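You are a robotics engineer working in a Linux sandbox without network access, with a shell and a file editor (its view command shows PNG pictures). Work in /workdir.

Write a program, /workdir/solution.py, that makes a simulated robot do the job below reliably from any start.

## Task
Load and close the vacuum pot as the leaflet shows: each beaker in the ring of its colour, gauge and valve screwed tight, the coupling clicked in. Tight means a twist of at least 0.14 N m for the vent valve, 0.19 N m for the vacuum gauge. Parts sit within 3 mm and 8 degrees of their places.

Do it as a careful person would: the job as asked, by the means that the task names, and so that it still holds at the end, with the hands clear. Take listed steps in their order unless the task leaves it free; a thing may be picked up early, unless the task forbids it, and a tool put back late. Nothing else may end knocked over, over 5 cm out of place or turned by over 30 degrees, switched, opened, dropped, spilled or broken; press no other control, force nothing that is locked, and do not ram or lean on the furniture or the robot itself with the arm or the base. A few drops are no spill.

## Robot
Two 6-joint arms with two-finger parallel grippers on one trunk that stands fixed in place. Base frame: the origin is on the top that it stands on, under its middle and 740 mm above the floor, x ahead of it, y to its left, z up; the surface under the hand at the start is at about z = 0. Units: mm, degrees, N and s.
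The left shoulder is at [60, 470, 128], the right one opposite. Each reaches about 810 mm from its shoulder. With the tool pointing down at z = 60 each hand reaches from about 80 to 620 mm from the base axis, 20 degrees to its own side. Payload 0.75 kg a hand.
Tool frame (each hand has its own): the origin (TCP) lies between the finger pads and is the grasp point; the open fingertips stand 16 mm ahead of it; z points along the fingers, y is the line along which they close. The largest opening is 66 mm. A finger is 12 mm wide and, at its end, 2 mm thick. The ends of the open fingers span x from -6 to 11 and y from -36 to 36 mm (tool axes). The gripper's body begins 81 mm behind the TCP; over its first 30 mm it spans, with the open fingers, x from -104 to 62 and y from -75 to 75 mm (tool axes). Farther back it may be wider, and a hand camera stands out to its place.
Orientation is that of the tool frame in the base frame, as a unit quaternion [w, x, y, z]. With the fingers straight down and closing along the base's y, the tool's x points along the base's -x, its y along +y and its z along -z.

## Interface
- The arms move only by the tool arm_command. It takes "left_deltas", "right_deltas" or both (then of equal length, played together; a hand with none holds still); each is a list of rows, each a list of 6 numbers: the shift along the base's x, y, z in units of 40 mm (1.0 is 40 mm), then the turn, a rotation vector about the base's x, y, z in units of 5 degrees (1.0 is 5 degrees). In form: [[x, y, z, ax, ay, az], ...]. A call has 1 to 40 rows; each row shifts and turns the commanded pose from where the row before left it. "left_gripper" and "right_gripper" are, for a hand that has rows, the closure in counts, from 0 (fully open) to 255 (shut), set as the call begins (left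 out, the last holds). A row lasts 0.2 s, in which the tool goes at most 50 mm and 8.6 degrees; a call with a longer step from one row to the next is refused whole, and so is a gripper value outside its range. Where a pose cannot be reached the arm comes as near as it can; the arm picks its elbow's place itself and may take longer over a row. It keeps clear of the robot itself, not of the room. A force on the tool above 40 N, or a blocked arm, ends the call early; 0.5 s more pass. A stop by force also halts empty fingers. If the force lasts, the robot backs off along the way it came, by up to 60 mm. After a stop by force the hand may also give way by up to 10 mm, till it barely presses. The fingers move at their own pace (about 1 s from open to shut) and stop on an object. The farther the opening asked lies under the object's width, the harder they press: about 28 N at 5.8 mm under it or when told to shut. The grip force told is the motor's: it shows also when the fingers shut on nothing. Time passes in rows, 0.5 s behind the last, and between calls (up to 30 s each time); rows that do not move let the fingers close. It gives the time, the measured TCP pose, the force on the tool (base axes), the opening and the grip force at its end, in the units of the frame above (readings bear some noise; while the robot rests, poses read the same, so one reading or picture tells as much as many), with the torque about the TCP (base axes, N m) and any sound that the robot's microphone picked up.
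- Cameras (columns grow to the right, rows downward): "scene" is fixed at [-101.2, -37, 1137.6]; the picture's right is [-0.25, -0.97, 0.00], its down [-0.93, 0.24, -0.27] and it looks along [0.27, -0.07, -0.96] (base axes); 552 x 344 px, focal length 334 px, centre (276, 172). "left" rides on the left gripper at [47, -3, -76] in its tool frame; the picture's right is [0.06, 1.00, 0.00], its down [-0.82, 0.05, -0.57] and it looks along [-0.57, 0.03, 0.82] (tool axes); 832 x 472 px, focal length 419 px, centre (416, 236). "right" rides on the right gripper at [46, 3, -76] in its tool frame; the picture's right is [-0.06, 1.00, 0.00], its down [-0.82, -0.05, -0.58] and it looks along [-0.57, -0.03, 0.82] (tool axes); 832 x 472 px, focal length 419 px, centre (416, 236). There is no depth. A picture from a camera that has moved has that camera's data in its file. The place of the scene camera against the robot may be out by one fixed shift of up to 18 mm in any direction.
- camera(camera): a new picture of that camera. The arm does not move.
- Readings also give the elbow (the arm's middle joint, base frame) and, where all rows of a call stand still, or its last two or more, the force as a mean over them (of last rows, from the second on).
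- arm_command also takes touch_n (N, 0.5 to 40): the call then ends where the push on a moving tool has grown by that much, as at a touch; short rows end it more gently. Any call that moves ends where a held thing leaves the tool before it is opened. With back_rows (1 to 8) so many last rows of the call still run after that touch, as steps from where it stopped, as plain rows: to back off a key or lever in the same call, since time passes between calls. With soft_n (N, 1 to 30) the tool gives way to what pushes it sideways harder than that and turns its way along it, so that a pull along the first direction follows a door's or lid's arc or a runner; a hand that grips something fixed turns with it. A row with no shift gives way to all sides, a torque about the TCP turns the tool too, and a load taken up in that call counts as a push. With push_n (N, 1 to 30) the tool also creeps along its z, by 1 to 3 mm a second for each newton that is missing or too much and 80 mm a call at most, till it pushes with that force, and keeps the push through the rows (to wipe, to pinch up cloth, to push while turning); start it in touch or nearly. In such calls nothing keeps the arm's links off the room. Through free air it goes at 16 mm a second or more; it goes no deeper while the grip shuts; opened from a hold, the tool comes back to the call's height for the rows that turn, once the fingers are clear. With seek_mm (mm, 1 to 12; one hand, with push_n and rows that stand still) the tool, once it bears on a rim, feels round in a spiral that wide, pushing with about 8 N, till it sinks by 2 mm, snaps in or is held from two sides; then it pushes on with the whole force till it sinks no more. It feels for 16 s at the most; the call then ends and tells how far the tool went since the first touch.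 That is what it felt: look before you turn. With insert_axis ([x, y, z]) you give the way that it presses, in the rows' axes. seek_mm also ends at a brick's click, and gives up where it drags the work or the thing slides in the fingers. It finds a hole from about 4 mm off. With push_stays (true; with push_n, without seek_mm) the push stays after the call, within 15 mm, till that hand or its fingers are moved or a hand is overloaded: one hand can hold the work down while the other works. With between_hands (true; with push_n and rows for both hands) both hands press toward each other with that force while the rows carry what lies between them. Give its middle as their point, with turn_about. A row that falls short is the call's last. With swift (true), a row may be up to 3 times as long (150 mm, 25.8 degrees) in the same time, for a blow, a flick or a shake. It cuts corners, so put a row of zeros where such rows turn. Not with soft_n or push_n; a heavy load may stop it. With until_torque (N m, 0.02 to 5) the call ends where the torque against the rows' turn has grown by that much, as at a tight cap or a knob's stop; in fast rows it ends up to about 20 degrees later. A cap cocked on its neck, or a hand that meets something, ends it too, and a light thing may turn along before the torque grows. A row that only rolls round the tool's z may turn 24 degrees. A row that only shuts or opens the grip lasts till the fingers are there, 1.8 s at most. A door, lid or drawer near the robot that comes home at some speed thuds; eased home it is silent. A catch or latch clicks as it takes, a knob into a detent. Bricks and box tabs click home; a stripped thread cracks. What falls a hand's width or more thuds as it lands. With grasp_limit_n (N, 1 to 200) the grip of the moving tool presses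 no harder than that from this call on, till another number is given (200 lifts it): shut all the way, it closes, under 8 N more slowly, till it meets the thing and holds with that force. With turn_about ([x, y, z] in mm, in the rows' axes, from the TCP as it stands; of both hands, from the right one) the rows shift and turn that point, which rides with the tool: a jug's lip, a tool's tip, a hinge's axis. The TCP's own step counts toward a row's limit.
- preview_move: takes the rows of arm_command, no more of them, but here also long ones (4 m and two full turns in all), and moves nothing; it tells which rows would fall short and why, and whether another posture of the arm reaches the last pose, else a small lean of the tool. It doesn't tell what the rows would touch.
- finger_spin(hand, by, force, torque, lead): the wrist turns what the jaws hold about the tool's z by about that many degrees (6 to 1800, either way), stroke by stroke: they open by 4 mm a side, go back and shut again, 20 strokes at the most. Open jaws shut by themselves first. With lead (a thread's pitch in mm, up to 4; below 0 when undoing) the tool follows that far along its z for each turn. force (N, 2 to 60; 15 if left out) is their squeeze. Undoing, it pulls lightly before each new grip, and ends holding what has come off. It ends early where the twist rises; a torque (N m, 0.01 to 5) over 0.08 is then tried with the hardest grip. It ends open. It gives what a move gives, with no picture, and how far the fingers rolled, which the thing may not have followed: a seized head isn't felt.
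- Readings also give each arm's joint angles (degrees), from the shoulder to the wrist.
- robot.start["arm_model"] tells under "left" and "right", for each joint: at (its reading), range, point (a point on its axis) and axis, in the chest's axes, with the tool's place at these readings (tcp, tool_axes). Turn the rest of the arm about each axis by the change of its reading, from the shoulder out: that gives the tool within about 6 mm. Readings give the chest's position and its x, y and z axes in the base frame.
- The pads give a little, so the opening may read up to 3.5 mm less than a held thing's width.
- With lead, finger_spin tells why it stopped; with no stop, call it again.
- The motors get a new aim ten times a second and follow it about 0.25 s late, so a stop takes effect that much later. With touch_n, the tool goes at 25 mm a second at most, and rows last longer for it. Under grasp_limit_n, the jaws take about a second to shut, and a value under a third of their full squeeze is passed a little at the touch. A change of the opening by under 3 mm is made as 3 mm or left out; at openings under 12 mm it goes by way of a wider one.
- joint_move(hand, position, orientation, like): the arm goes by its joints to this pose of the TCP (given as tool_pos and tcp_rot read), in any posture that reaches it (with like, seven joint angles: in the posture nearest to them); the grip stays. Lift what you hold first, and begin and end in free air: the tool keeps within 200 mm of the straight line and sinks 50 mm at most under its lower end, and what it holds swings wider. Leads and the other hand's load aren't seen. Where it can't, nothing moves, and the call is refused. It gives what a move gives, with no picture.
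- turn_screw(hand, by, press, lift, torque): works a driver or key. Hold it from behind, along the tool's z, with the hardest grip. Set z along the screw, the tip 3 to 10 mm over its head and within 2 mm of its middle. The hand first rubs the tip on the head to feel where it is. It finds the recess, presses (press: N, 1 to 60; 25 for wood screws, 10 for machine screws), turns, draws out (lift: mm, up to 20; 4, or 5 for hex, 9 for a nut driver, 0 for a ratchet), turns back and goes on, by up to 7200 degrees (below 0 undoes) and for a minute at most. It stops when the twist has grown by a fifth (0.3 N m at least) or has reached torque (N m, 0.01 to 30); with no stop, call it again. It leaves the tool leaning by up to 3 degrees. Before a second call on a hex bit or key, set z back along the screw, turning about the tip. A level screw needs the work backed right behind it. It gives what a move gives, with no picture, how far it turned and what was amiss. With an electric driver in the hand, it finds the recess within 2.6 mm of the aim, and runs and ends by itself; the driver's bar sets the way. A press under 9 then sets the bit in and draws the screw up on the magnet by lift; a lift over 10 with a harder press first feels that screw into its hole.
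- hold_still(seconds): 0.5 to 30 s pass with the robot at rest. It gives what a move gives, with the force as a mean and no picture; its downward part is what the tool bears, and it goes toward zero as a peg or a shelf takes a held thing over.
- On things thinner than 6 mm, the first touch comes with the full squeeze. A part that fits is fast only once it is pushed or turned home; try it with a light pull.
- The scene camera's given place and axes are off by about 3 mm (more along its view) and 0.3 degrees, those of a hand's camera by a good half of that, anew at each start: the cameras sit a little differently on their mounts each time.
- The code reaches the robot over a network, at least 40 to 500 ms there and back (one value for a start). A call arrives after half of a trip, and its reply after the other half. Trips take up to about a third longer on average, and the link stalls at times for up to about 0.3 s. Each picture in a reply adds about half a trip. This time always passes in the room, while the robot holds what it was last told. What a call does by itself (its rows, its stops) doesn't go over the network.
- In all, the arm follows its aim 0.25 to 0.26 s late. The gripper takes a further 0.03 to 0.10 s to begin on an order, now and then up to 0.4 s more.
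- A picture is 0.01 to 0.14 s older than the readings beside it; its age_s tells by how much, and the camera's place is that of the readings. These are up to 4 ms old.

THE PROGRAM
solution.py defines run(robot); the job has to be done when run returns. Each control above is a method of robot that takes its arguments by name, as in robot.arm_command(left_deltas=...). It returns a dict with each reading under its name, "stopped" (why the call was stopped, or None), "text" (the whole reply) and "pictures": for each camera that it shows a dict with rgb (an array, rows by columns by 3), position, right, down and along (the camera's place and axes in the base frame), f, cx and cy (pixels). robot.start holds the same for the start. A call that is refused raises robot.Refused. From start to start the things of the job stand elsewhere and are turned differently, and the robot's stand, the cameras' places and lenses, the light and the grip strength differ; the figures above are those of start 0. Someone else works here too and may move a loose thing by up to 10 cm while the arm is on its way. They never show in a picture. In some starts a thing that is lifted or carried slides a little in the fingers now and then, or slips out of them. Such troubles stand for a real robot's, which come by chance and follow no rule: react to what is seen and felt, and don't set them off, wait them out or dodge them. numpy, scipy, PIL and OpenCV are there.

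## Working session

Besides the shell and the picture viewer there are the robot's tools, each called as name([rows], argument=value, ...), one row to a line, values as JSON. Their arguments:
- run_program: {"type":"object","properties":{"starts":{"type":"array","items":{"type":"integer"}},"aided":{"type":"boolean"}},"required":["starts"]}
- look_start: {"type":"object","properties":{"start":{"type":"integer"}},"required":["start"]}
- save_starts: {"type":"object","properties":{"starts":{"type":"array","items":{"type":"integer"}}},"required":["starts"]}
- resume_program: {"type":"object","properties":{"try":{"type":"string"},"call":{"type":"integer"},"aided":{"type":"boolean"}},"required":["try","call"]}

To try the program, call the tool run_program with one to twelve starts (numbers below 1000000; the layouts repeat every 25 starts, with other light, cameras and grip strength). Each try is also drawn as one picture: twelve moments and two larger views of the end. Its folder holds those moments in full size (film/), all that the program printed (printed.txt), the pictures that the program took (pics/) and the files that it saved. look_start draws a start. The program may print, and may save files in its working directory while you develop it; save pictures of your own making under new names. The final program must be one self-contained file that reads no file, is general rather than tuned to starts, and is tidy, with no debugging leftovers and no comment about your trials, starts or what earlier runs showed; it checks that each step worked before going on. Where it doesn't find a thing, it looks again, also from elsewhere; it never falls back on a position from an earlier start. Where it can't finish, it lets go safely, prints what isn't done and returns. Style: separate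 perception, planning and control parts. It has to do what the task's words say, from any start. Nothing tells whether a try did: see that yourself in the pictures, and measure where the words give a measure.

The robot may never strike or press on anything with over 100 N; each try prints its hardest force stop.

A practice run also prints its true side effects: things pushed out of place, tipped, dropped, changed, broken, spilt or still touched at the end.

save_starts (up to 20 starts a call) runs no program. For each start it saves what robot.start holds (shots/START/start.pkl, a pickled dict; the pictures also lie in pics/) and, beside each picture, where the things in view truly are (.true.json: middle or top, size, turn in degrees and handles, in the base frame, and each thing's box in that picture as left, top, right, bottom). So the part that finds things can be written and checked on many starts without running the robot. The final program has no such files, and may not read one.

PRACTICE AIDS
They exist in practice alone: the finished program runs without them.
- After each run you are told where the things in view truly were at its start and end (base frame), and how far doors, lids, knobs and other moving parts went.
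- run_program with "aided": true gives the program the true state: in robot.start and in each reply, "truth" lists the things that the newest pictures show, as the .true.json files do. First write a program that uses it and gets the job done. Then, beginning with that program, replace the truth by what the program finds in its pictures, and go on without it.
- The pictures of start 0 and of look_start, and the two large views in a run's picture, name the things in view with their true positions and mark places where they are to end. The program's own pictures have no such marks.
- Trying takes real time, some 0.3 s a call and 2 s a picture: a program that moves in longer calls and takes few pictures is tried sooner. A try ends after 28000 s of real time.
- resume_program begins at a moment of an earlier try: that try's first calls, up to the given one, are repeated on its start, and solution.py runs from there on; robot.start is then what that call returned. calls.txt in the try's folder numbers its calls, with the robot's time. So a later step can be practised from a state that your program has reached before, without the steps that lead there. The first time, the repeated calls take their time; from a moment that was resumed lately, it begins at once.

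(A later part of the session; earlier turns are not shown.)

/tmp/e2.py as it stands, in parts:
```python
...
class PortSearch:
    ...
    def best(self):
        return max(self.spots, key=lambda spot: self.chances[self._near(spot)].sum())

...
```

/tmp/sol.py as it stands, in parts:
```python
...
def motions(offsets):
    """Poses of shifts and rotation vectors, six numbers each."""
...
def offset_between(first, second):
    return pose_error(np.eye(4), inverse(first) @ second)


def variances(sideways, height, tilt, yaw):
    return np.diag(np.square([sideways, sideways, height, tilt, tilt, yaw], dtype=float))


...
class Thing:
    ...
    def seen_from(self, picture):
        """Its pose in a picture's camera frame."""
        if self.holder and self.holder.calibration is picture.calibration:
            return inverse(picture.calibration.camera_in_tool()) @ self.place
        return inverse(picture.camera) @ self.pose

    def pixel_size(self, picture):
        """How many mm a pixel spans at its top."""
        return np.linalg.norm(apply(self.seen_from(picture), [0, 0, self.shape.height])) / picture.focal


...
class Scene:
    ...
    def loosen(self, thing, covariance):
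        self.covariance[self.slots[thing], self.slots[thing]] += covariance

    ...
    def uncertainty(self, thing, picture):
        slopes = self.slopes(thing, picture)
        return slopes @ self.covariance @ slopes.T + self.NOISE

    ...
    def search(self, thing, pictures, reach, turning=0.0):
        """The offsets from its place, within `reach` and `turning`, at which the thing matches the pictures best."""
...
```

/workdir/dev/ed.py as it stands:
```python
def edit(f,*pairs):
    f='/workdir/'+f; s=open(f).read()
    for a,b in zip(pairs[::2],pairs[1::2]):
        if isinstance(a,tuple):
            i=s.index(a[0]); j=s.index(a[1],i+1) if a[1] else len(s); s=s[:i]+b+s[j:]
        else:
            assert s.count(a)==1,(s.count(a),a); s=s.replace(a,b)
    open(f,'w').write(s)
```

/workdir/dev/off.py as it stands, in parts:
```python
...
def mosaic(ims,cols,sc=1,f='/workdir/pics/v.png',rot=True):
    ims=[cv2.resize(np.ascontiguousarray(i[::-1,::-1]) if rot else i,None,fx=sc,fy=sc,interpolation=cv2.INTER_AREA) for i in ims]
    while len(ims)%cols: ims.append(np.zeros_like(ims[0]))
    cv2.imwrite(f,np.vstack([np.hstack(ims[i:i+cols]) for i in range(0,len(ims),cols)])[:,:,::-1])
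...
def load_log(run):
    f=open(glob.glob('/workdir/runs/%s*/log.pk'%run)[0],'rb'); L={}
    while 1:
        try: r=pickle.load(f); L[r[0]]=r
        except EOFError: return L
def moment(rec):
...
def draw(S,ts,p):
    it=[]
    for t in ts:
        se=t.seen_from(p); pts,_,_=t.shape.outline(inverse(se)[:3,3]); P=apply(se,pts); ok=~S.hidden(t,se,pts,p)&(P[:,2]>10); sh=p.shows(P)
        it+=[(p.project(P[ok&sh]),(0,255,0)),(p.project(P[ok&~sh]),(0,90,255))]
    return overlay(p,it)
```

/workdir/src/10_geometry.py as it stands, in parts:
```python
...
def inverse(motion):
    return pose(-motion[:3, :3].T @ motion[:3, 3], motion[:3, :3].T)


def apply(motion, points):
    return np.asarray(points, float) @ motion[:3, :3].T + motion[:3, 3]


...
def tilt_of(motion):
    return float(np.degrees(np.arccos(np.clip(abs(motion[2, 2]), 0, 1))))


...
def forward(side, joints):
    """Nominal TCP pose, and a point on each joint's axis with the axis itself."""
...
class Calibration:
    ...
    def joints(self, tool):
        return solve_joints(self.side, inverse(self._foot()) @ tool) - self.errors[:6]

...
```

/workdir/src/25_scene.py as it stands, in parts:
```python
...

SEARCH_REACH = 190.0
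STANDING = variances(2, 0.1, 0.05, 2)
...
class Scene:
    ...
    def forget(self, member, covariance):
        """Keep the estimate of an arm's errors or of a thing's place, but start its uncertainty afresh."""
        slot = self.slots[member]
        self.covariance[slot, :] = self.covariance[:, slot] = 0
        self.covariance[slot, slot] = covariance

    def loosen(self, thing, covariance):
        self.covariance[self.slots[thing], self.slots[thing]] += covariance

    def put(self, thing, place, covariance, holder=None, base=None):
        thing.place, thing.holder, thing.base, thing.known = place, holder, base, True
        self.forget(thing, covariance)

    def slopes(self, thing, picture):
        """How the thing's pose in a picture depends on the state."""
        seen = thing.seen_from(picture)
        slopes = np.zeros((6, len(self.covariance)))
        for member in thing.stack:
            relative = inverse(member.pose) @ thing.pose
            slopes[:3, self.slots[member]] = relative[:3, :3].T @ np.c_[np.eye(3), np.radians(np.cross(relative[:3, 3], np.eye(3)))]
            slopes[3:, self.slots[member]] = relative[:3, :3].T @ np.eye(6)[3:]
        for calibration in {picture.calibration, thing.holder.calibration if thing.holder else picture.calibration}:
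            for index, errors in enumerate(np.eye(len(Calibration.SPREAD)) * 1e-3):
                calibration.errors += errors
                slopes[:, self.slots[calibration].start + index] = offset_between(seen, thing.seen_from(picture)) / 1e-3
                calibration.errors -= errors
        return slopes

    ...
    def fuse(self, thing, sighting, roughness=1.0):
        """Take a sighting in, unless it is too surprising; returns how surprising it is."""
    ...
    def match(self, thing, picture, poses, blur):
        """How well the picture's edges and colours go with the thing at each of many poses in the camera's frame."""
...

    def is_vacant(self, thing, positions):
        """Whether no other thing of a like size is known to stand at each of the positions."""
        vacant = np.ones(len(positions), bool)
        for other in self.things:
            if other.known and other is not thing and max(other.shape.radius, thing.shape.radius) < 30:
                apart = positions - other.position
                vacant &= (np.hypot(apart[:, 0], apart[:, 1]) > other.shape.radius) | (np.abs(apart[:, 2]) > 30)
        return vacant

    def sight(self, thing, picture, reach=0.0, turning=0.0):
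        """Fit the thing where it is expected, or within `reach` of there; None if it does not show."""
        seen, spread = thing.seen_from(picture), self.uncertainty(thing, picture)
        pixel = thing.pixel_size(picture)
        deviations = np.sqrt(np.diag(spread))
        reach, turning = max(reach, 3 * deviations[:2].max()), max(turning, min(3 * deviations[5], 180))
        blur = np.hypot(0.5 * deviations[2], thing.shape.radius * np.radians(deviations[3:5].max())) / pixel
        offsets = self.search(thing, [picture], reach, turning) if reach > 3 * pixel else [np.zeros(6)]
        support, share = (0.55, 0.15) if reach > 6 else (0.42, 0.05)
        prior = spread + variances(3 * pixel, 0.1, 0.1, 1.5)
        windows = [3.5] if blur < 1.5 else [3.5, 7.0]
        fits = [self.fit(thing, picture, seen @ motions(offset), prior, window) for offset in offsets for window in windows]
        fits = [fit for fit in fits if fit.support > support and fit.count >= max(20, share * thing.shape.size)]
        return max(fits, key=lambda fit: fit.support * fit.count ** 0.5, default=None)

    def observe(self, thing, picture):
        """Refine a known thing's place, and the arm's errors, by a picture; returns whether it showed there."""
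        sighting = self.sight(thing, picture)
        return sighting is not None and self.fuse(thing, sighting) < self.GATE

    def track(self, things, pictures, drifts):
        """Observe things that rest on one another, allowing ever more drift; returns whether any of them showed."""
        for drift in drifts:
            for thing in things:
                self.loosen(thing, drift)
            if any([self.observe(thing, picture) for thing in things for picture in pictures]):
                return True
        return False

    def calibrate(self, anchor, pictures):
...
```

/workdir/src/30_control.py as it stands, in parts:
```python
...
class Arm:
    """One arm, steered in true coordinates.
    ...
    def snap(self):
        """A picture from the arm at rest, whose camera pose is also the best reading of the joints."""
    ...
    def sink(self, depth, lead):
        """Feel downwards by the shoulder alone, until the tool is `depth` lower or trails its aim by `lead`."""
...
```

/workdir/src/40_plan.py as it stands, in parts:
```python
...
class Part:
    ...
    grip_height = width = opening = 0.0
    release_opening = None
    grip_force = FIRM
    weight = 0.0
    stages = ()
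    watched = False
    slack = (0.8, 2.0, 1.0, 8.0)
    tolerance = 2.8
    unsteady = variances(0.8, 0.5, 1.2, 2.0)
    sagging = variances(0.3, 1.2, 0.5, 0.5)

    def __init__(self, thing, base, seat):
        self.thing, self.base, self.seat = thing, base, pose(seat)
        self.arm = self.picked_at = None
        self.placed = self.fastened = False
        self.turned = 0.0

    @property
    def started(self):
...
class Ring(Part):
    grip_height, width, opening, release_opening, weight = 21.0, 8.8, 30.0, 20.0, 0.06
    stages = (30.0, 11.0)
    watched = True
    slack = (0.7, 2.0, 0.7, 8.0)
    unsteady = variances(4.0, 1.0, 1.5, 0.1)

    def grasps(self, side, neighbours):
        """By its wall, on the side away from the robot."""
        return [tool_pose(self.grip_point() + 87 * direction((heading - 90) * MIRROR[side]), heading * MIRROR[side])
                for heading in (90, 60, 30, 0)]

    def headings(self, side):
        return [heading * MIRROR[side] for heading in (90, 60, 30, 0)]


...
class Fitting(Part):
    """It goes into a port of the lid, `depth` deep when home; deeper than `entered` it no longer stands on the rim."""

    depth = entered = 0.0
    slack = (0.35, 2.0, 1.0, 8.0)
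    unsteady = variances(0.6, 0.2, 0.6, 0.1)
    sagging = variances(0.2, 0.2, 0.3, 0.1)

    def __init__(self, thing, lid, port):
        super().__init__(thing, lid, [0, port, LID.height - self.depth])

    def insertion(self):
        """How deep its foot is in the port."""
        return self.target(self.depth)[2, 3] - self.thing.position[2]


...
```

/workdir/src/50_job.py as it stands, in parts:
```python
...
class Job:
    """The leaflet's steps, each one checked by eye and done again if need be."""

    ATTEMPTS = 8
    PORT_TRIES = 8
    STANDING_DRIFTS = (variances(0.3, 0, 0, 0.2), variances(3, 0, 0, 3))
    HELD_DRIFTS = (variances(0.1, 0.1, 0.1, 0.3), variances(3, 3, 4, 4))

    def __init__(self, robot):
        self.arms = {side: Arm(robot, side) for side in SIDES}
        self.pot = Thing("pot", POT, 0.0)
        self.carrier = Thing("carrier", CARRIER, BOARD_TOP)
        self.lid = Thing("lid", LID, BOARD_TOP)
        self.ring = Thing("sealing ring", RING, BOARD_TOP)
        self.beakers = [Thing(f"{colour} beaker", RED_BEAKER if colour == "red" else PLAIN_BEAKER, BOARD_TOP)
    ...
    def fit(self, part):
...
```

```bash
cd /workdir; awk '($1>=933&&$1<=948)||($1>=984&&$1<=1018)' runs/038*/joints.txt | sed 's/| q .*| b/| b/; s/| t.*//' ; awk '$1==999||$1==1000' runs/038*/joints.txt | cut -c115-170
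```

```text
933 r nudge  | ask -0.01  0.00 -0.06 -0.30 -0.05  0.06 | dq -0.02 -0.02  0.02 -0.01 -0.39 -0.03 | dx  0.58  1.07 -0.28 | b -0.01 -0.21 
934 r nudge  | ask  0.00  0.02 -0.09 -0.28  0.83  0.09 | dq  0.02 -0.00 -0.01 -0.20  0.22  0.01 | dx  0.31 -0.84  0.26 | b -0.01 -0.21 
935 r nudge  | ask -0.01  0.02 -0.08  0.32  0.62  0.09 | dq -0.01  0.00  0.02  0.22  0.07  0.02 | dx -0.77 -0.06 -0.06 | b -0.01 -0.21 
936 r relax  | ask  0.00 -0.00  0.00  0.00  0.00  0.00 | dq -0.02 -0.00 -0.00  0.06 -0.00 -0.01 | dx -0.03  0.01 -0.00 | b -0.01 -0.21 
938 r sink   | ask -0.01  0.92 -0.00  0.04  0.11 -0.03 | dq -0.02 -0.02 -0.03  0.14 -0.27 -0.07 | dx  0.05  1.09  0.01 | b -0.01 -0.21 
939 r sink   | ask  0.02  1.12  0.03 -0.10  0.38  0.03 | dq -0.02  0.15  0.04 -0.01 -0.16 -0.00 | dx  0.31  0.32 -1.42 | b -0.01 -0.21 
940 r sink   | ask  0.04  1.15 -0.01 -0.09  0.54  0.04 | dq -0.01  0.26 -0.04 -0.01  0.20  0.03 | dx -0.05 -0.43 -1.53 | b -0.01 -0.21 
941 r sink   | ask  0.05  1.07  0.02 -0.08  0.34  0.01 | dq -0.01  0.01  0.01  0.01 -0.12 -0.00 | dx  0.19  0.32 -0.17 | b -0.01 -0.21 
942 r sink   | ask  0.06  1.25  0.02 -0.09  0.46  0.02 | dq  0.01  0.27  0.02 -0.01 -0.08  0.01 | dx  0.03  0.28 -2.11 | b -0.01 -0.21 
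943 r sink   | ask  0.05  1.16 -0.01 -0.08  0.54  0.01 | dq  0.01  0.02 -0.02 -0.03  0.07  0.01 | dx -0.01 -0.14  0.02 | b -0.01 -0.21 
944 r sink   | ask  0.04  1.32  0.02 -0.06  0.47  0.01 | dq  0.00  0.00  0.00  0.00  0.00  0.00 | dx  0.00  0.00  0.00 | b -0.01 -0.21 
945 r sink   | ask  0.04  1.50  0.02 -0.06  0.47  0.01 | dq  0.00  0.03 -0.05  0.00  0.02  0.00 | dx  0.02  0.14  0.03 | b -0.01 -0.21 
946 r relax  | ask  0.00 -0.00  0.00  0.00  0.00  0.00 | dq  0.01  0.02 -0.02  0.00 -0.02  0.00 | dx -0.01  0.16 -0.09 | b -0.01 -0.21 
947 r back_o | ask -0.01 -1.54  0.02 -0.00  0.02 -0.00 | dq -0.00 -0.12 -0.02  0.11 -0.02 -0.00 | dx -0.30  0.21  0.91 | b -0.01 -0.21 
948 r back_o | ask -0.00 -1.69  0.03 -0.11  0.04  0.00 | dq  0.00 -0.80  0.02 -0.09 -0.46 -0.01 | dx  0.73  0.99  5.33 | b -0.01 -0.21 
984 r nudge  | ask -0.03  0.09 -0.15  0.44  1.08 -0.06 | dq  0.01  0.04 -0.03  0.17  0.46 -0.00 | dx -1.10 -1.12  0.18 | b -0.01 -0.22 
985 r nudge  | ask -0.04  0.05 -0.13  0.27  0.82 -0.05 | dq  0.00  0.05 -0.06  0.11  0.40  0.03 | dx -0.76 -0.89  0.24 | b -0.01 -0.22 
986 r relax  | ask  0.00 -0.00  0.00  0.00  0.00  0.00 | dq -0.00 -0.01  0.01 -0.00  0.01 -0.00 | dx  0.00 -0.08  0.09 | b -0.01 -0.22 
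988 r sink   | ask  0.01  0.92  0.01  0.04  0.04  0.04 | dq -0.00 -0.02  0.02  0.16 -0.25  0.04 | dx -0.23  0.89 -0.17 | b -0.01 -0.22 
989 r sink   | ask  0.01  1.12 -0.01 -0.12  0.29  0.00 | dq -0.01  0.05  0.02 -0.00 -0.03 -0.00 | dx  0.09  0.00 -0.45 | b -0.01 -0.22 
990 r sink   | ask  0.02  1.26 -0.03 -0.11  0.32  0.01 | dq -0.01  0.22  0.03 -0.01 -0.18 -0.07 | dx  0.29  0.47 -1.90 | b -0.01 -0.22 
991 r sink   | ask  0.03  1.22 -0.07 -0.10  0.50  0.08 | dq  0.00  0.22 -0.02  0.01  0.12  0.00 | dx -0.16 -0.19 -1.37 | b -0.01 -0.22 
992 r sink   | ask  0.03  1.18 -0.04 -0.11  0.38  0.07 | dq  0.01  0.02  0.01 -0.00 -0.01  0.07 | dx -0.02  0.01 -0.18 | b -0.01 -0.22 
993 r sink   | ask  0.02  1.34 -0.05 -0.11  0.39  0.00 | dq  0.01  0.40  0.00 -0.01 -0.05 -0.02 | dx  0.03  0.28 -2.94 | b -0.01 -0.22 
994 r sink   | ask  0.01  1.12 -0.06 -0.10  0.44  0.02 | dq -0.02  0.08 -0.00 -0.09  0.03 -0.01 | dx  0.38 -0.19 -0.54 | b -0.01 -0.22 
995 r sink   | ask  0.03  1.22 -0.06 -0.01  0.41  0.03 | dq  0.01  0.08 -0.02 -0.02  0.01  0.01 | dx  0.02  0.05 -0.52 | b -0.01 -0.22 
996 r sink   | ask  0.02  1.32 -0.04  0.01  0.40  0.02 | dq -0.02  0.25 -0.14  0.01  0.19 -0.05 | dx  0.11 -0.01 -1.04 | b -0.01 -0.22 
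997 r sink   | ask  0.04  1.25  0.10 -0.00  0.22  0.07 | dq  0.01  0.01  0.00 -0.00 -0.01  0.07 | dx -0.02  0.01 -0.09 | b -0.01 -0.22 
998 r relax  | ask  0.00  0.00 -0.00  0.00  0.00  0.00 | dq -0.00  0.01 -0.01  0.01 -0.01 -0.07 | dx  0.01  0.07  0.00 | b -0.01 -0.22 
1000 r push_d | ask  0.01  0.10  0.24  0.09 -0.30  0.08 | dq  0.00  0.05 -0.07  0.09  0.05 -0.00 | dx -0.28  0.25 -0.02 | b -0.01 -0.22 
1001 r push_d | ask  0.00  0.12  0.59 -0.00 -0.70  0.10 | dq  0.03 -0.00  0.02 -0.06 -0.06  0.08 | dx  0.02  0.12 -0.12 | b -0.01 -0.22 
1002 r push_d | ask -0.03  0.19  0.86  0.06 -0.99  0.04 | dq  0.04 -0.00  0.17 -0.01 -0.24 -0.01 | dx -0.20  0.17 -0.89 | b -0.01 -0.22 
1003 r push_d | ask -0.07  0.26  0.97  0.07 -1.10  0.06 | dq -0.01 -0.02  0.34 -0.03 -0.42  0.00 | dx  0.13 -0.10 -1.66 | b -0.01 -0.22 
1004 r push_d | ask -0.06  0.35  0.91  0.10 -1.03  0.08 | dq -0.01 -0.00  0.26  0.01 -0.28 -0.00 | dx -0.02 -0.20 -1.35 | b -0.01 -0.22 
1005 r push_d | ask -0.05  0.42  0.93  0.10 -1.10  0.09 | dq  0.02 -0.08  0.31 -0.01 -0.39  0.01 | dx -0.09 -0.01 -1.10 | b -0.01 -0.22 
1006 r push_d | ask -0.07  0.57  0.89  0.11 -1.06  0.09 | dq -0.05 -0.13  0.21  0.10 -0.38 -0.01 | dx  0.14  0.33 -0.31 | b -0.01 -0.22 
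1007 r push_d | ask -0.02  0.78  0.95  0.01 -1.03  0.12 | dq -0.01 -0.07  0.12 -0.00 -0.30  0.02 | dx  0.22  0.42 -0.26 | b -0.01 -0.22 
1008 r push_d | ask -0.01  0.93  1.10  0.01 -1.07  0.11 | dq -0.00 -0.05  0.07  0.01 -0.19 -0.00 | dx  0.10  0.30 -0.14 | b -0.01 -0.22 
1009 r push_d | ask -0.01  1.06  1.29  0.00 -1.23  0.13 | dq -0.00 -0.22  0.34 -0.01 -0.41  0.00 | dx -0.01 -0.12 -0.23 | b -0.01 -0.22 
1010 r push_d | ask -0.01  1.35  1.21  0.01 -1.16  0.14 | dq -0.00 -0.16  0.22  0.01 -0.34 -0.03 | dx  0.06  0.16 -0.12 | b -0.01 -0.22 
1011 r push_d | ask -0.00  1.59  1.25  0.00 -1.16  0.18 | dq -0.00 -0.08  0.12  0.01 -0.19  0.00 | dx  0.01  0.12 -0.08 | b -0.01 -0.22 
1012 r push_d | ask  0.00  1.76  1.38 -0.01 -1.31  0.20 | dq -0.01 -0.08  0.34 -0.03 -0.55  0.03 | dx  0.31  0.24 -1.31 | b -0.01 -0.22 
1013 r push_d | ask  0.01  1.93  1.29  0.02 -1.10  0.18 | dq -0.01 -0.05  0.27  0.01 -0.39 -0.00 | dx  0.09  0.11 -1.14 | b -0.01 -0.22 
1014 r push_d | ask  0.02  2.07  1.27  0.02 -1.05  0.20 | dq  0.02 -0.01  0.23  0.02 -0.34  0.01 | dx -0.19  0.19 -1.20 | b -0.01 -0.22 
1015 r push_d | ask  0.00  2.18  1.28 -0.01 -1.05  0.20 | dq  0.01 -0.00  0.21 -0.01 -0.34  0.08 | dx  0.00  0.25 -1.15 | b -0.01 -0.22 
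1016 r push_d | ask -0.01  2.27  1.32  0.00 -1.05  0.14 | dq -0.03 -0.02  0.18  0.02 -0.28 -0.01 | dx  0.17  0.09 -0.84 | b -0.01 -0.22 
1017 r push_d | ask  0.02  2.39  1.38 -0.02 -1.11  0.16 | dq  0.02 -0.20  0.32 -0.02 -0.41  0.01 | dx -0.07 -0.05 -0.26 | b -0.01 -0.22 
1018 r relax  | ask  0.00 -0.00  0.00  0.00  0.00  0.00 | dq  0.05 -0.09  0.12 -0.04 -0.18 -0.01 | dx -0.15  0.13 -0.00 | b -0.01 -0.22 
-0.02 | q 69.91 21.91 78.27 -2.39 95.66 -5.56 | b -0.01 
```

```bash
cd /workdir; export OMP_NUM_THREADS=1 OPENBLAS_NUM_THREADS=1; cat > dev/lag.py <<'E'
exec(open('/workdir/dev/off.py').read())
import re
def rows(runs):
    out=[]
    for r in runs:
        for f in glob.glob('/workdir/runs/%s*/joints.txt'%r):
            for l in open(f):
                p=l.split('|'); n,s,nm=p[0].split(); v=[np.array(re.findall(r'-?\d+\.\d+',x),float) for x in p[1:]]
                out.append(dict(run=f.split('/')[-2],n=int(n),side='left' if s=='l' else 'right',nm=nm,ask=v[0],dq=v[1],dx=v[2],q=v[3],b=v[4],lag=v[6] if len(v)>6 else None,load=v[7][0] if len(v)>7 else 0))
    return out
def basis(side,q,j):
    t,P,A=forward(side,q); g=np.array([0,0,-9.81e-3])
    return np.array([np.cross(t[:3,k],g)@A[j] for k in range(3)]+[np.cross(t[:3,3]-P[j],g)@A[j]])
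if __name__=='__main__':
    R=rows(sys.argv[1:])
    for j in (3,4,5):
        D=[r for r in R if r['nm'] in('move','nudge') and abs(r['dq'][j])>0.15]
        X=np.array([np.r_[basis(r['side'],r['q'],j)[:3],np.sign(r['dq'][j]),1] for r in D]); y=np.array([r['ask'][j]-r['dq'][j] for r in D]); w=np.ones(len(y))
        for i in range(6):
            c=np.linalg.lstsq(X*w[:,None],y*w,rcond=1e-4)[0]; e=y-X@c; w=1/np.sqrt(1+(e/0.15)**2)
        print(j,len(y),c,'res',np.median(abs(e))*1.48,'raw',np.median(abs(y-np.sign(X[:,3])*0.2))*1.48,X.std(0)*1000)
E
python dev/lag.py 037 038
```

```text
3 57 [-3.17  7.23 17.68  0.07  0.02] res 0.12235262787832148 raw 0.20720000000000002 [  4.17   7.58   0.27 999.85   0.  ]
4 91 [  8.42  49.7  -78.22   0.2    0.23] res 0.2429435730642598 raw 0.444 [  8.18   4.07   1.27 986.32   0.  ]
5 57 [214.35  39.38  -0.     0.17  -0.06] res 0.24562880617096858 raw 0.25160000000000016 [  0.15   1.13   0.   999.85   0.  ]
```

```bash
cd /workdir; export OMP_NUM_THREADS=1 OPENBLAS_NUM_THREADS=1; cat > /tmp/a.py <<'E'
exec(open('/workdir/dev/lag.py').read().split("if __name__")[0])
R=rows(['037','038'])
import collections
for j in (3,4):
    G=collections.defaultdict(list)
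    for r in R:
        if r['nm'] in('move','nudge','relax','sink','back_o') and abs(r['dq'][j])>0.09 and r['n']<1000:
            b=basis(r['side'],r['q'],j); tau=0.8*(15*b[0]-115*b[2]+b[3])
            G[(round(r['q'][2]/25)*25,round(r['q'][5]/45)*45,r['nm'] in('move',))].append((tau,np.sign(r['dq'][j]),r['ask'][j]-r['dq'][j],b[0],b[1],b[3]))
    for k,v in sorted(G.items()):
        v=np.array(v); print(j,k,'tau %.2f'%v[:,0].mean(),'bx,by %.1f %.1f'%(v[:,3].mean()*1e3,v[:,4].mean()*1e3),'pos',np.sort(v[v[:,1]>0,2])[[0,-1]] if (v[:,1]>0).any() else '', '%.2f'%np.median(v[v[:,1]>0,2]) if (v[:,1]>0).any() else '','neg',np.sort(v[v[:,1]<0,2])[[0,-1]] if (v[:,1]<0).any() else '','%.2f'%np.median(v[v[:,1]<0,2]) if (v[:,1]<0).any() else '',len(v))
E
python /tmp/a.py
```

```text
3 (50, -180, False) tau 0.05 bx,by 3.4 9.2 pos [-0.03  0.28] 0.25 neg [-0.28  0.21] 0.04 11
3 (50, -180, True) tau 0.05 bx,by 3.5 9.2 pos [0.04 0.04] 0.04 neg   1
3 (50, -135, False) tau 0.07 bx,by 5.4 8.1 pos [-0.02  0.25] 0.16 neg [-0.07  0.2 ] 0.10 19
3 (50, -135, True) tau 0.07 bx,by 5.3 8.3 pos   neg [0.13 0.13] 0.13 1
3 (50, -90, False) tau 0.11 bx,by 9.4 2.8 pos [-0.06  0.14] 0.06 neg [-0.34  0.2 ] 0.10 25
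3 (50, -90, True) tau 0.12 bx,by 9.3 2.7 pos [0.07 0.29] 0.18 neg [-0.01  0.  ] -0.01 5
3 (50, 90, True) tau -0.11 bx,by -9.6 -1.7 pos [-0.11 -0.11] -0.11 neg   1
3 (50, 135, False) tau -0.06 bx,by -5.0 8.4 pos   neg [0.1 0.2] 0.15 2
3 (50, 180, False) tau -0.03 bx,by -3.4 9.2 pos   neg [0.11 0.18] 0.12 4
3 (75, 0, False) tau 0.04 bx,by 0.9 -9.6 pos [-0.13  0.27] -0.10 neg [-0.29 -0.08] -0.19 15
3 (75, 0, True) tau 0.04 bx,by 0.9 -9.7 pos   neg [-0.22 -0.02] -0.19 3
3 (125, 0, True) tau -0.05 bx,by -1.9 -9.5 pos [-0.06 -0.06] -0.06 neg [-0.16 -0.09] -0.12 3
3 (150, 0, False) tau -0.04 bx,by -1.4 -7.2 pos [-0.14 -0.11] -0.12 neg   2
3 (150, 0, True) tau -0.04 bx,by -1.6 -7.8 pos [0.03 0.18] 0.11 neg   2
4 (50, -180, False) tau 0.11 bx,by 9.2 -3.4 pos [-0.13  0.67] 0.12 neg [-0.29  0.21] 0.10 13
4 (50, -180, True) tau 0.11 bx,by 9.2 -3.4 pos   neg [-0.45  0.3 ] 0.12 4
4 (50, -135, False) tau 0.10 bx,by 8.3 -5.3 pos [-0.29  0.55] -0.19 neg [-0.18  0.37] 0.01 14
4 (50, -135, True) tau 0.10 bx,by 8.2 -5.3 pos   neg [-0.39 -0.15] -0.29 5
4 (50, -90, False) tau 0.04 bx,by 2.8 -9.4 pos [-0.4  0. ] -0.11 neg [-0.23  0.22] 0.11 28
4 (50, -90, True) tau 0.04 bx,by 2.8 -9.4 pos [0.43 0.63] 0.61 neg [-0.88 -0.34] -0.48 8
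4 (50, 90, False) tau -0.01 bx,by -1.7 9.7 pos   neg [0.11 0.22] 0.17 2
4 (50, 90, True) tau -0.01 bx,by -1.7 9.7 pos [0.87 1.15] 1.01 neg   2
4 (50, 135, False) tau 0.11 bx,by 8.4 5.0 pos [-0.3  -0.11] -0.20 neg [0.39 0.39] 0.39 3
4 (50, 180, False) tau 0.11 bx,by 9.2 3.3 pos   neg [0.1  0.24] 0.16 4
4 (75, 0, False) tau -0.28 bx,by -9.4 -1.0 pos [0.01 0.65] 0.39 neg [-0.06  0.54] 0.34 37
4 (75, 0, True) tau -0.28 bx,by -9.4 -1.0 pos [0.36 0.54] 0.45 neg [-0.09 -0.09] -0.09 3
4 (100, 0, True) tau -0.14 bx,by -9.8 0.8 pos [0.26 0.41] 0.33 neg   2
4 (125, 0, False) tau -0.29 bx,by -9.2 1.9 pos   neg [0.14 0.14] 0.14 1
4 (125, 0, True) tau -0.29 bx,by -9.2 1.9 pos [0.52 0.76] 0.64 neg [-0.42 -0.42] -0.42 3
4 (150, 0, False) tau -0.29 bx,by -9.3 1.7 pos [0.44 0.82] 0.62 neg [0.17 0.27] 0.21 7
4 (150, 0, True) tau -0.29 bx,by -9.3 1.7 pos [0.54 0.54] 0.54 neg [0. 0.] 0.00 3
```

```bash
cd /workdir; export OMP_NUM_THREADS=1 OPENBLAS_NUM_THREADS=1
cat > /tmp/a.py <<'E'
exec(open('/workdir/dev/off.py').read())
L=load_log('038'); ims=[]
for k in (914,930,999,1024):
    S,T,p=moment(L[k]); ims.append(draw(S,[T['coupling']],p)[40:400,200:632])
S,T,p=moment(L[1024]); t=T['coupling']; S.loosen(t,variances(3,3,4,4)); se=t.seen_from(p); sp=S.uncertainty(t,p); px=t.pixel_size(p)
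for o in S.search(t,[p],9,12):
    for w in (3.5,7):
        f=S.fit(t,p,se@motions(o),sp,w); print(o,w,f.support,f.count,offset_between(se,f.seen))
print(t.shape.size)
mosaic(ims,4,1)
E
python /tmp/a.py
```

```text
[-2.32 -5.36  1.2  -3.77  1.64  0.  ] 3.5 0.4393939393939394 66 [-2.32 -6.25 -0.01 -5.75  2.01 -0.58]
[-2.32 -5.36  1.2  -3.77  1.64  0.  ] 7 0.46875 64 [-2.31 -6.23 -0.   -5.71  2.03 -0.53]
[-0.96 -3.19  2.6  -0.45 -0.31  0.  ] 3.5 0.3442622950819672 61 [-0.59 -3.88  1.75 -1.19 -0.82  0.02]
[-0.96 -3.19  2.6  -0.45 -0.31  0.  ] 7 0.37681159420289856 69 [-1.6  -5.47 -4.04 -4.02  0.98 -0.29]
[ 0.51 -0.94 -2.96  1.21 -1.26  0.  ] 3.5 0.3384615384615385 65 [ 0.26 -0.43 -3.58  1.73 -1.21 -0.03]
[ 0.51 -0.94 -2.96  1.21 -1.26  0.  ] 7 0.3333333333333333 66 [ 0.24 -0.43 -3.63  1.71 -1.17  0.02]
[-1.38  0.02 -7.53 -0.25  1.66  0.  ] 3.5 0.4057971014492754 69 [-0.12 -1.11 -5.38 -1.62 -0.05  0.09]
[-1.38  0.02 -7.53 -0.25  1.66  0.  ] 7 0.37681159420289856 69 [ 0.24 -1.19 -4.75 -1.55 -0.48 -0.46]
[-0.39 -3.2   3.43 -0.2  -1.12  0.  ] 3.5 0.3620689655172414 58 [-0.53 -3.74  2.59 -0.8  -0.99  0.03]
[-0.39 -3.2   3.43 -0.2  -1.12  0.  ] 7 0.3728813559322034 59 [-0.52 -3.88  2.11 -1.08 -0.95 -0.02]
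100
```

View /workdir/pics/v.png

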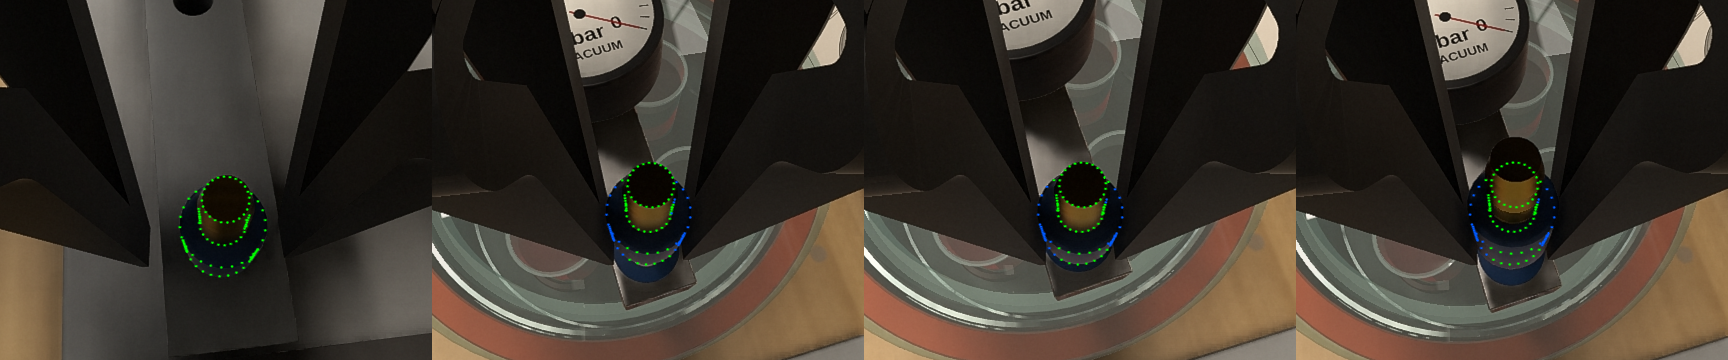

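```bash
cd /workdir; export OMP_NUM_THREADS=1 OPENBLAS_NUM_THREADS=1; cat > /tmp/e.py <<'E'
exec(open('/workdir/dev/ed.py').read())
edit('src/25_scene.py',
"SEARCH_REACH = 190.0",'''def carried(place):
    """How small motions of a frame show as motions of something fixed to it at `place`."""
    back = place[:3, :3].T
    return np.block([[back, back @ np.radians(np.cross(place[:3, 3], np.eye(3)))], [np.zeros((3, 3)), back]])


SEARCH_REACH = 190.0''',
'''    def loosen(self, thing, covariance):
        self.covariance[self.slots[thing], self.slots[thing]] += covariance
''','''    def loosen(self, thing, covariance):
        """Allow for a motion of a thing: in its own frame or, if it is held, in the tool's."""
        frame = carried(thing.place) if thing.holder else np.eye(6)
        self.covariance[self.slots[thing], self.slots[thing]] += frame @ covariance @ frame.T
''',
'''        self.forget(thing, covariance)

    def slopes''','''        self.forget(thing, 0)
        self.loosen(thing, covariance)

    def slopes''',
("            relative = inverse(member.pose)","        for calibration in {picture"),
'''            slopes[:, self.slots[member]] = carried(inverse(member.pose) @ thing.pose)
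''',
"    def is_vacant(",'''    def search_grip(self, thing, picture, spread):
        """The offsets, drawn from the uncertainty of a held thing's place, at which it matches the picture best."""
        seen, root = thing.seen_from(picture), np.linalg.cholesky(spread)

        def ranked(centre, scale, count, blur):
            offsets = centre + scale * self.dice.normal(size=(count, 6)) @ root.T
            return offsets[np.argsort(-self.match(thing, picture, seen @ motions(offsets), blur))]

        peaks = ranked(np.zeros(6), 1.2, 3000, 3.0)[:16:2]
        for scale, blur in ((0.3, 2.0), (0.15, 1.5), (0.07, 1.0)):
            peaks = [ranked(peak, scale, 120, blur)[0] for peak in peaks]
        return [np.zeros(6)] + peaks

    def is_vacant(''',
"        offsets = self.search(thing, [picture], reach, turning) if reach > 3 * pixel else [np.zeros(6)]\n",
'''        if thing.holder and max(reach, 3 * deviations[2]) > 6 * pixel:
            offsets = self.search_grip(thing, picture, spread)
        elif reach > 3 * pixel and not thing.holder:
            offsets = self.search(thing, [picture], reach, turning)
        else:
            offsets = [np.zeros(6)]
''',
'''        for drift in drifts:
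            for thing in things:
                self.loosen(thing, drift)
            if any([self.observe(thing, picture) for thing in things for picture in pictures]):
                return True
        return False
''','''        covariance = self.covariance.copy()
        for drift in drifts:
            for thing in things:
                self.loosen(thing, drift)
            if any([self.observe(thing, picture) for thing in things for picture in pictures]):
                return True
        self.covariance = covariance
        return False
''')
edit('src/25_scene.py',"def carried(place):",'''def in_grip(along_pads, across_pads, swing, twist):
    """Covariance, in the tool's frame, of a thing that slides, swings and twists between the pads."""
    return np.diag(np.square([0.6 * along_pads, across_pads, along_pads, 0.25 * swing, swing, twist], dtype=float))


def carried(place):''')
edit('src/50_job.py',"(variances(0.1, 0.1, 0.1, 0.3), variances(3, 3, 4, 4))","(in_grip(0.15, 0.05, 0.2, 0.2), in_grip(1.5, 0.3, 2, 1), in_grip(5, 0.5, 6, 4))")
edit('src/40_plan.py',
"    unsteady = variances(0.8, 0.5, 1.2, 2.0)\n    sagging = variances(0.3, 1.2, 0.5, 0.5)\n","    unsteady = in_grip(0.8, 0.8, 1.5, 2.0)\n    sagging = in_grip(1.2, 0.2, 1.5, 0.5)\n",
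"    unsteady = variances(4.0, 1.0, 1.5, 0.1)\n","    unsteady = in_grip(1.0, 0.8, 3.0, 4.0)\n",
"    unsteady = variances(0.6, 0.2, 0.6, 0.1)\n    sagging = variances(0.2, 0.2, 0.3, 0.1)\n","    unsteady = in_grip(0.4, 0.5, 1.2, 0.1)\n    sagging = in_grip(0.2, 0.1, 0.5, 0.1)\n")
E
python /tmp/e.py; cat > /tmp/a.py <<'E'
exec(open('/workdir/dev/off.py').read())
L=load_log('038')
S,T,p=moment(L[999]); C=S.covariance.copy(); pl=T['coupling'].place
for k in [k for k in L if k>=1024][:7]:
    S,T,p=moment(L[k]); t=T['coupling']; S.covariance=C.copy(); t0=time.time()
    for i,d in enumerate(Job.HELD_DRIFTS):
        S.loosen(t,d); si=S.sight(t,p); su=S.fuse(t,si) if si else 99
        if su<30: break
    tr=[x for x in S.truth if x['name']=='hose coupling'][0]
    print(k,i,si and (si.support,si.count),round(su),np.array(tr['centre'])-apply(t.pose,[0,0,26]),tilt_of(t.pose).__round__(1),tr['tilt'],round(time.time()-t0,1))
E
python /tmp/a.py
```

```text
1024 1 (0.5753424657534246, 73) 19 [-9.65 -6.69  4.29] 9.4 5 1.3
1030 1 (0.5, 66) 12 [-9.2  -1.04  8.58] 0.6 5 1.4
1036 1 (0.4603174603174603, 63) 16 [-8.91 -0.35  8.43] 1.6 5 1.3
1042 1 (0.5285714285714286, 70) 15 [-8.62 -1.16  9.35] 1.3 5 1.3
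1049 1 (0.4375, 64) 20 [-8.54 -0.36  7.17] 5.0 5 1.2
1056 1 (0.5151515151515151, 66) 25 [-8.67 -0.08  8.06] 5.6 5 1.3
1063 1 (0.5, 62) 15 [-9.5  -0.57  8.52] 1.6 5 1.3
```

```bash
cd /workdir; wc -l src/*.py; cat src/10_geometry.py
```

```text
  203 src/10_geometry.py
  215 src/20_perception.py
  389 src/25_scene.py
  253 src/30_control.py
  247 src/40_plan.py
  386 src/50_job.py
 1693 total
"""Load and close the vacuum pot.

The program has four parts:

* geometry:   rigid motions and the kinematics of the two arms,
* perception: models of the things, fitted to the hand cameras' pictures together
              with the errors of the arms, so that the robot calibrates itself as it looks,
* control:    moving a soft, sticking arm to where it is meant to be,
* planning:   the leaflet's steps, each one checked and if need be done again.

Units are mm, degrees, N and s. Poses are 4 x 4 matrices in the base frame.
"""
import contextlib
import itertools

import cv2
import numpy as np
from scipy.spatial.transform import Rotation


class Setback(Exception):
    """A step did not go as planned."""


# --------------------------------------------------------------------------------------
# Geometry
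# --------------------------------------------------------------------------------------

SIDES = ("left", "right")
MIRROR = {"left": -1.0, "right": 1.0}
UPPER_ARM = np.array([59.5, 0.0, 300.0])
FOREARM = 300.0
WRIST_TO_TCP = 199.8
TOOL_DOWN = np.diag([-1.0, 1.0, -1.0])


def turn(vector):
    """Rotation matrix of a rotation vector in degrees."""
    return cv2.Rodrigues(np.radians(np.asarray(vector, float)))[0]


def turn_vector(rotation):
    """Rotation vector, in degrees, of a rotation matrix."""
    return np.degrees(Rotation.from_matrix(rotation).as_rotvec())


def about_y(angle):
    return turn([0, angle, 0])


def about_z(angle):
    return turn([0, 0, angle])


def pose(position, rotation=None):
    result = np.eye(4)
    result[:3, 3] = position
    if rotation is not None:
        result[:3, :3] = rotation
    return result


def inverse(motion):
    return pose(-motion[:3, :3].T @ motion[:3, 3], motion[:3, :3].T)


def apply(motion, points):
    return np.asarray(points, float) @ motion[:3, :3].T + motion[:3, 3]


def shifted(motion, shift):
    return pose(motion[:3, 3] + shift, motion[:3, :3])


def at_height(motion, z):
    return shifted(motion, [0, 0, z - motion[2, 3]])


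def wrap(angle):
    return (angle + 180.0) % 360.0 - 180.0


def bearing(vector):
    return float(np.degrees(np.arctan2(vector[1], vector[0])))


def direction(angle):
    return about_z(angle)[:, 0]


def yaw_of(motion):
    return bearing(motion[:3, 0])


def tilt_of(motion):
    return float(np.degrees(np.arccos(np.clip(abs(motion[2, 2]), 0, 1))))


def tool_pose(position, heading, pitch=0.0):
    """Fingers down, the camera looking towards `heading`; `pitch` lifts the fingers that way."""
    return pose(position, about_z(heading) @ about_y(-pitch) @ TOOL_DOWN)


def heading_of(tool):
    return bearing(np.cross(tool[:3, 1], [0, 0, 1]))


def shoulder(side):
    return np.array([60.0, -470.0 * MIRROR[side], 128.0])


def azimuth(side, position):
    """Bearing of a place from the arm's shoulder."""
    return bearing(np.asarray(position)[:2] - shoulder(side)[:2])


def forward(side, joints):
    """Nominal TCP pose, and a point on each joint's axis with the axis itself."""
    sign = MIRROR[side]
    point, frame = shoulder(side), np.eye(3)
    links = (np.zeros(3), UPPER_ARM, [0, 0, FOREARM], np.zeros(3), np.zeros(3), [0, 0, WRIST_TO_TCP])
    points, axes = [], []
    for angle, rolls, link in zip(joints, (1, 0, 0, 1, 0, 1), links):
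        axis = np.array([0.0, 0.0, sign] if rolls else [0.0, 1.0, 0.0])
        points.append(point)
        axes.append(frame @ axis)
        frame = frame @ turn(axis * angle)
        point = point + frame @ link
    return pose(point, frame), np.array(points), np.array(axes)


def jacobian(side, joints, point):
    """Shift of `point` (mm) and turn of the tool (degrees) for one degree of each joint."""
    _, points, axes = forward(side, joints)
    return np.vstack([np.radians(np.cross(axes, point - points)).T, axes.T])


def solve_joints(side, tool):
    """Joint angles (elbow up) of a nominal TCP pose."""
    sign = MIRROR[side]
    wrist = tool[:3, 3] - WRIST_TO_TCP * tool[:3, 2] - shoulder(side)
    reach, upper = np.hypot(wrist[0], wrist[1]), np.linalg.norm(UPPER_ARM)
    crank = np.degrees(np.arctan2(UPPER_ARM[0], UPPER_ARM[2]))
    cosine = (wrist @ wrist - upper ** 2 - FOREARM ** 2) / (2 * upper * FOREARM)
    bend = np.arccos(np.clip(cosine, -1, 1))
    lean = np.arctan2(reach, wrist[2]) - np.arctan2(FOREARM * np.sin(bend), upper + FOREARM * np.cos(bend))
    waist, lift, elbow = bearing(wrist), np.degrees(lean) - crank, np.degrees(bend) + crank
    rest = (about_z(waist) @ about_y(lift + elbow)).T @ tool[:3, :3]
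    return np.array([sign * waist, lift, elbow, sign * bearing(rest[:2, 2]),
                     np.degrees(np.arccos(np.clip(rest[2, 2], -1, 1))),
                     sign * bearing([-rest[2, 0], rest[2, 1]])])


def within_range(joints):
    """Whether the joints keep a margin from their stops and from the stretched arm."""
    return bool(np.all(joints > [-170, -100, 22, -120, 8, -173]) and np.all(joints < [170, 67, 172, 120, 123, 173]))


def pose_error(actual, wanted, point=(0, 0, 0)):
    """Shift of a point of the tool, and turn, that lead from `actual` to `wanted`."""
    return np.r_[apply(wanted, point) - apply(actual, point), turn_vector(wanted[:3, :3] @ actual[:3, :3].T)]


class Calibration:
    """How an arm and its camera differ from their readings.

    The 17 errors are: joint offsets (6), shift (3) and tilt (2) of the arm's foot,
    shift (3) and turn (3) of the camera on its mount.
    """

    SPREAD = np.r_[0.8, 0.8, 0.8, 3.0, 3.0, 3.0, 5.0, 5.0, 3.0, 0.25, 0.25, [1.2] * 3, [0.15] * 3]

    def __init__(self, side):
        self.side = side
        self.mount, self.mount_readings = np.eye(4), 0
        self.errors = np.zeros(len(self.SPREAD))

    def read_mount(self, joints, camera):
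        """Average the camera's nominal place on the tool over readings taken together."""
        self.mount_readings += 1
        step = pose_error(self.mount, inverse(forward(self.side, joints)[0]) @ camera) / self.mount_readings
        self.mount = pose(self.mount[:3, 3] + step[:3], turn(step[3:]) @ self.mount[:3, :3])

    def joints_behind(self, camera):
        """The joint readings that go with a reading of the camera's pose."""
        return solve_joints(self.side, camera @ inverse(self.mount))

    def _foot(self):
        centre = shoulder(self.side) * [1, 1, 0]
        tilt = turn([self.errors[9], self.errors[10], 0])
        return pose(centre - tilt @ centre + self.errors[6:9], tilt)

    def tool(self, joints):
        return self._foot() @ forward(self.side, joints + self.errors[:6])[0]

    def joints(self, tool):
        return solve_joints(self.side, inverse(self._foot()) @ tool) - self.errors[:6]

    def camera_in_tool(self):
        return pose(self.mount[:3, 3] + self.errors[11:14], turn(self.errors[14:17]) @ self.mount[:3, :3])

    def camera(self, reading):
        return self.tool(self.joints_behind(reading)) @ self.camera_in_tool()
```

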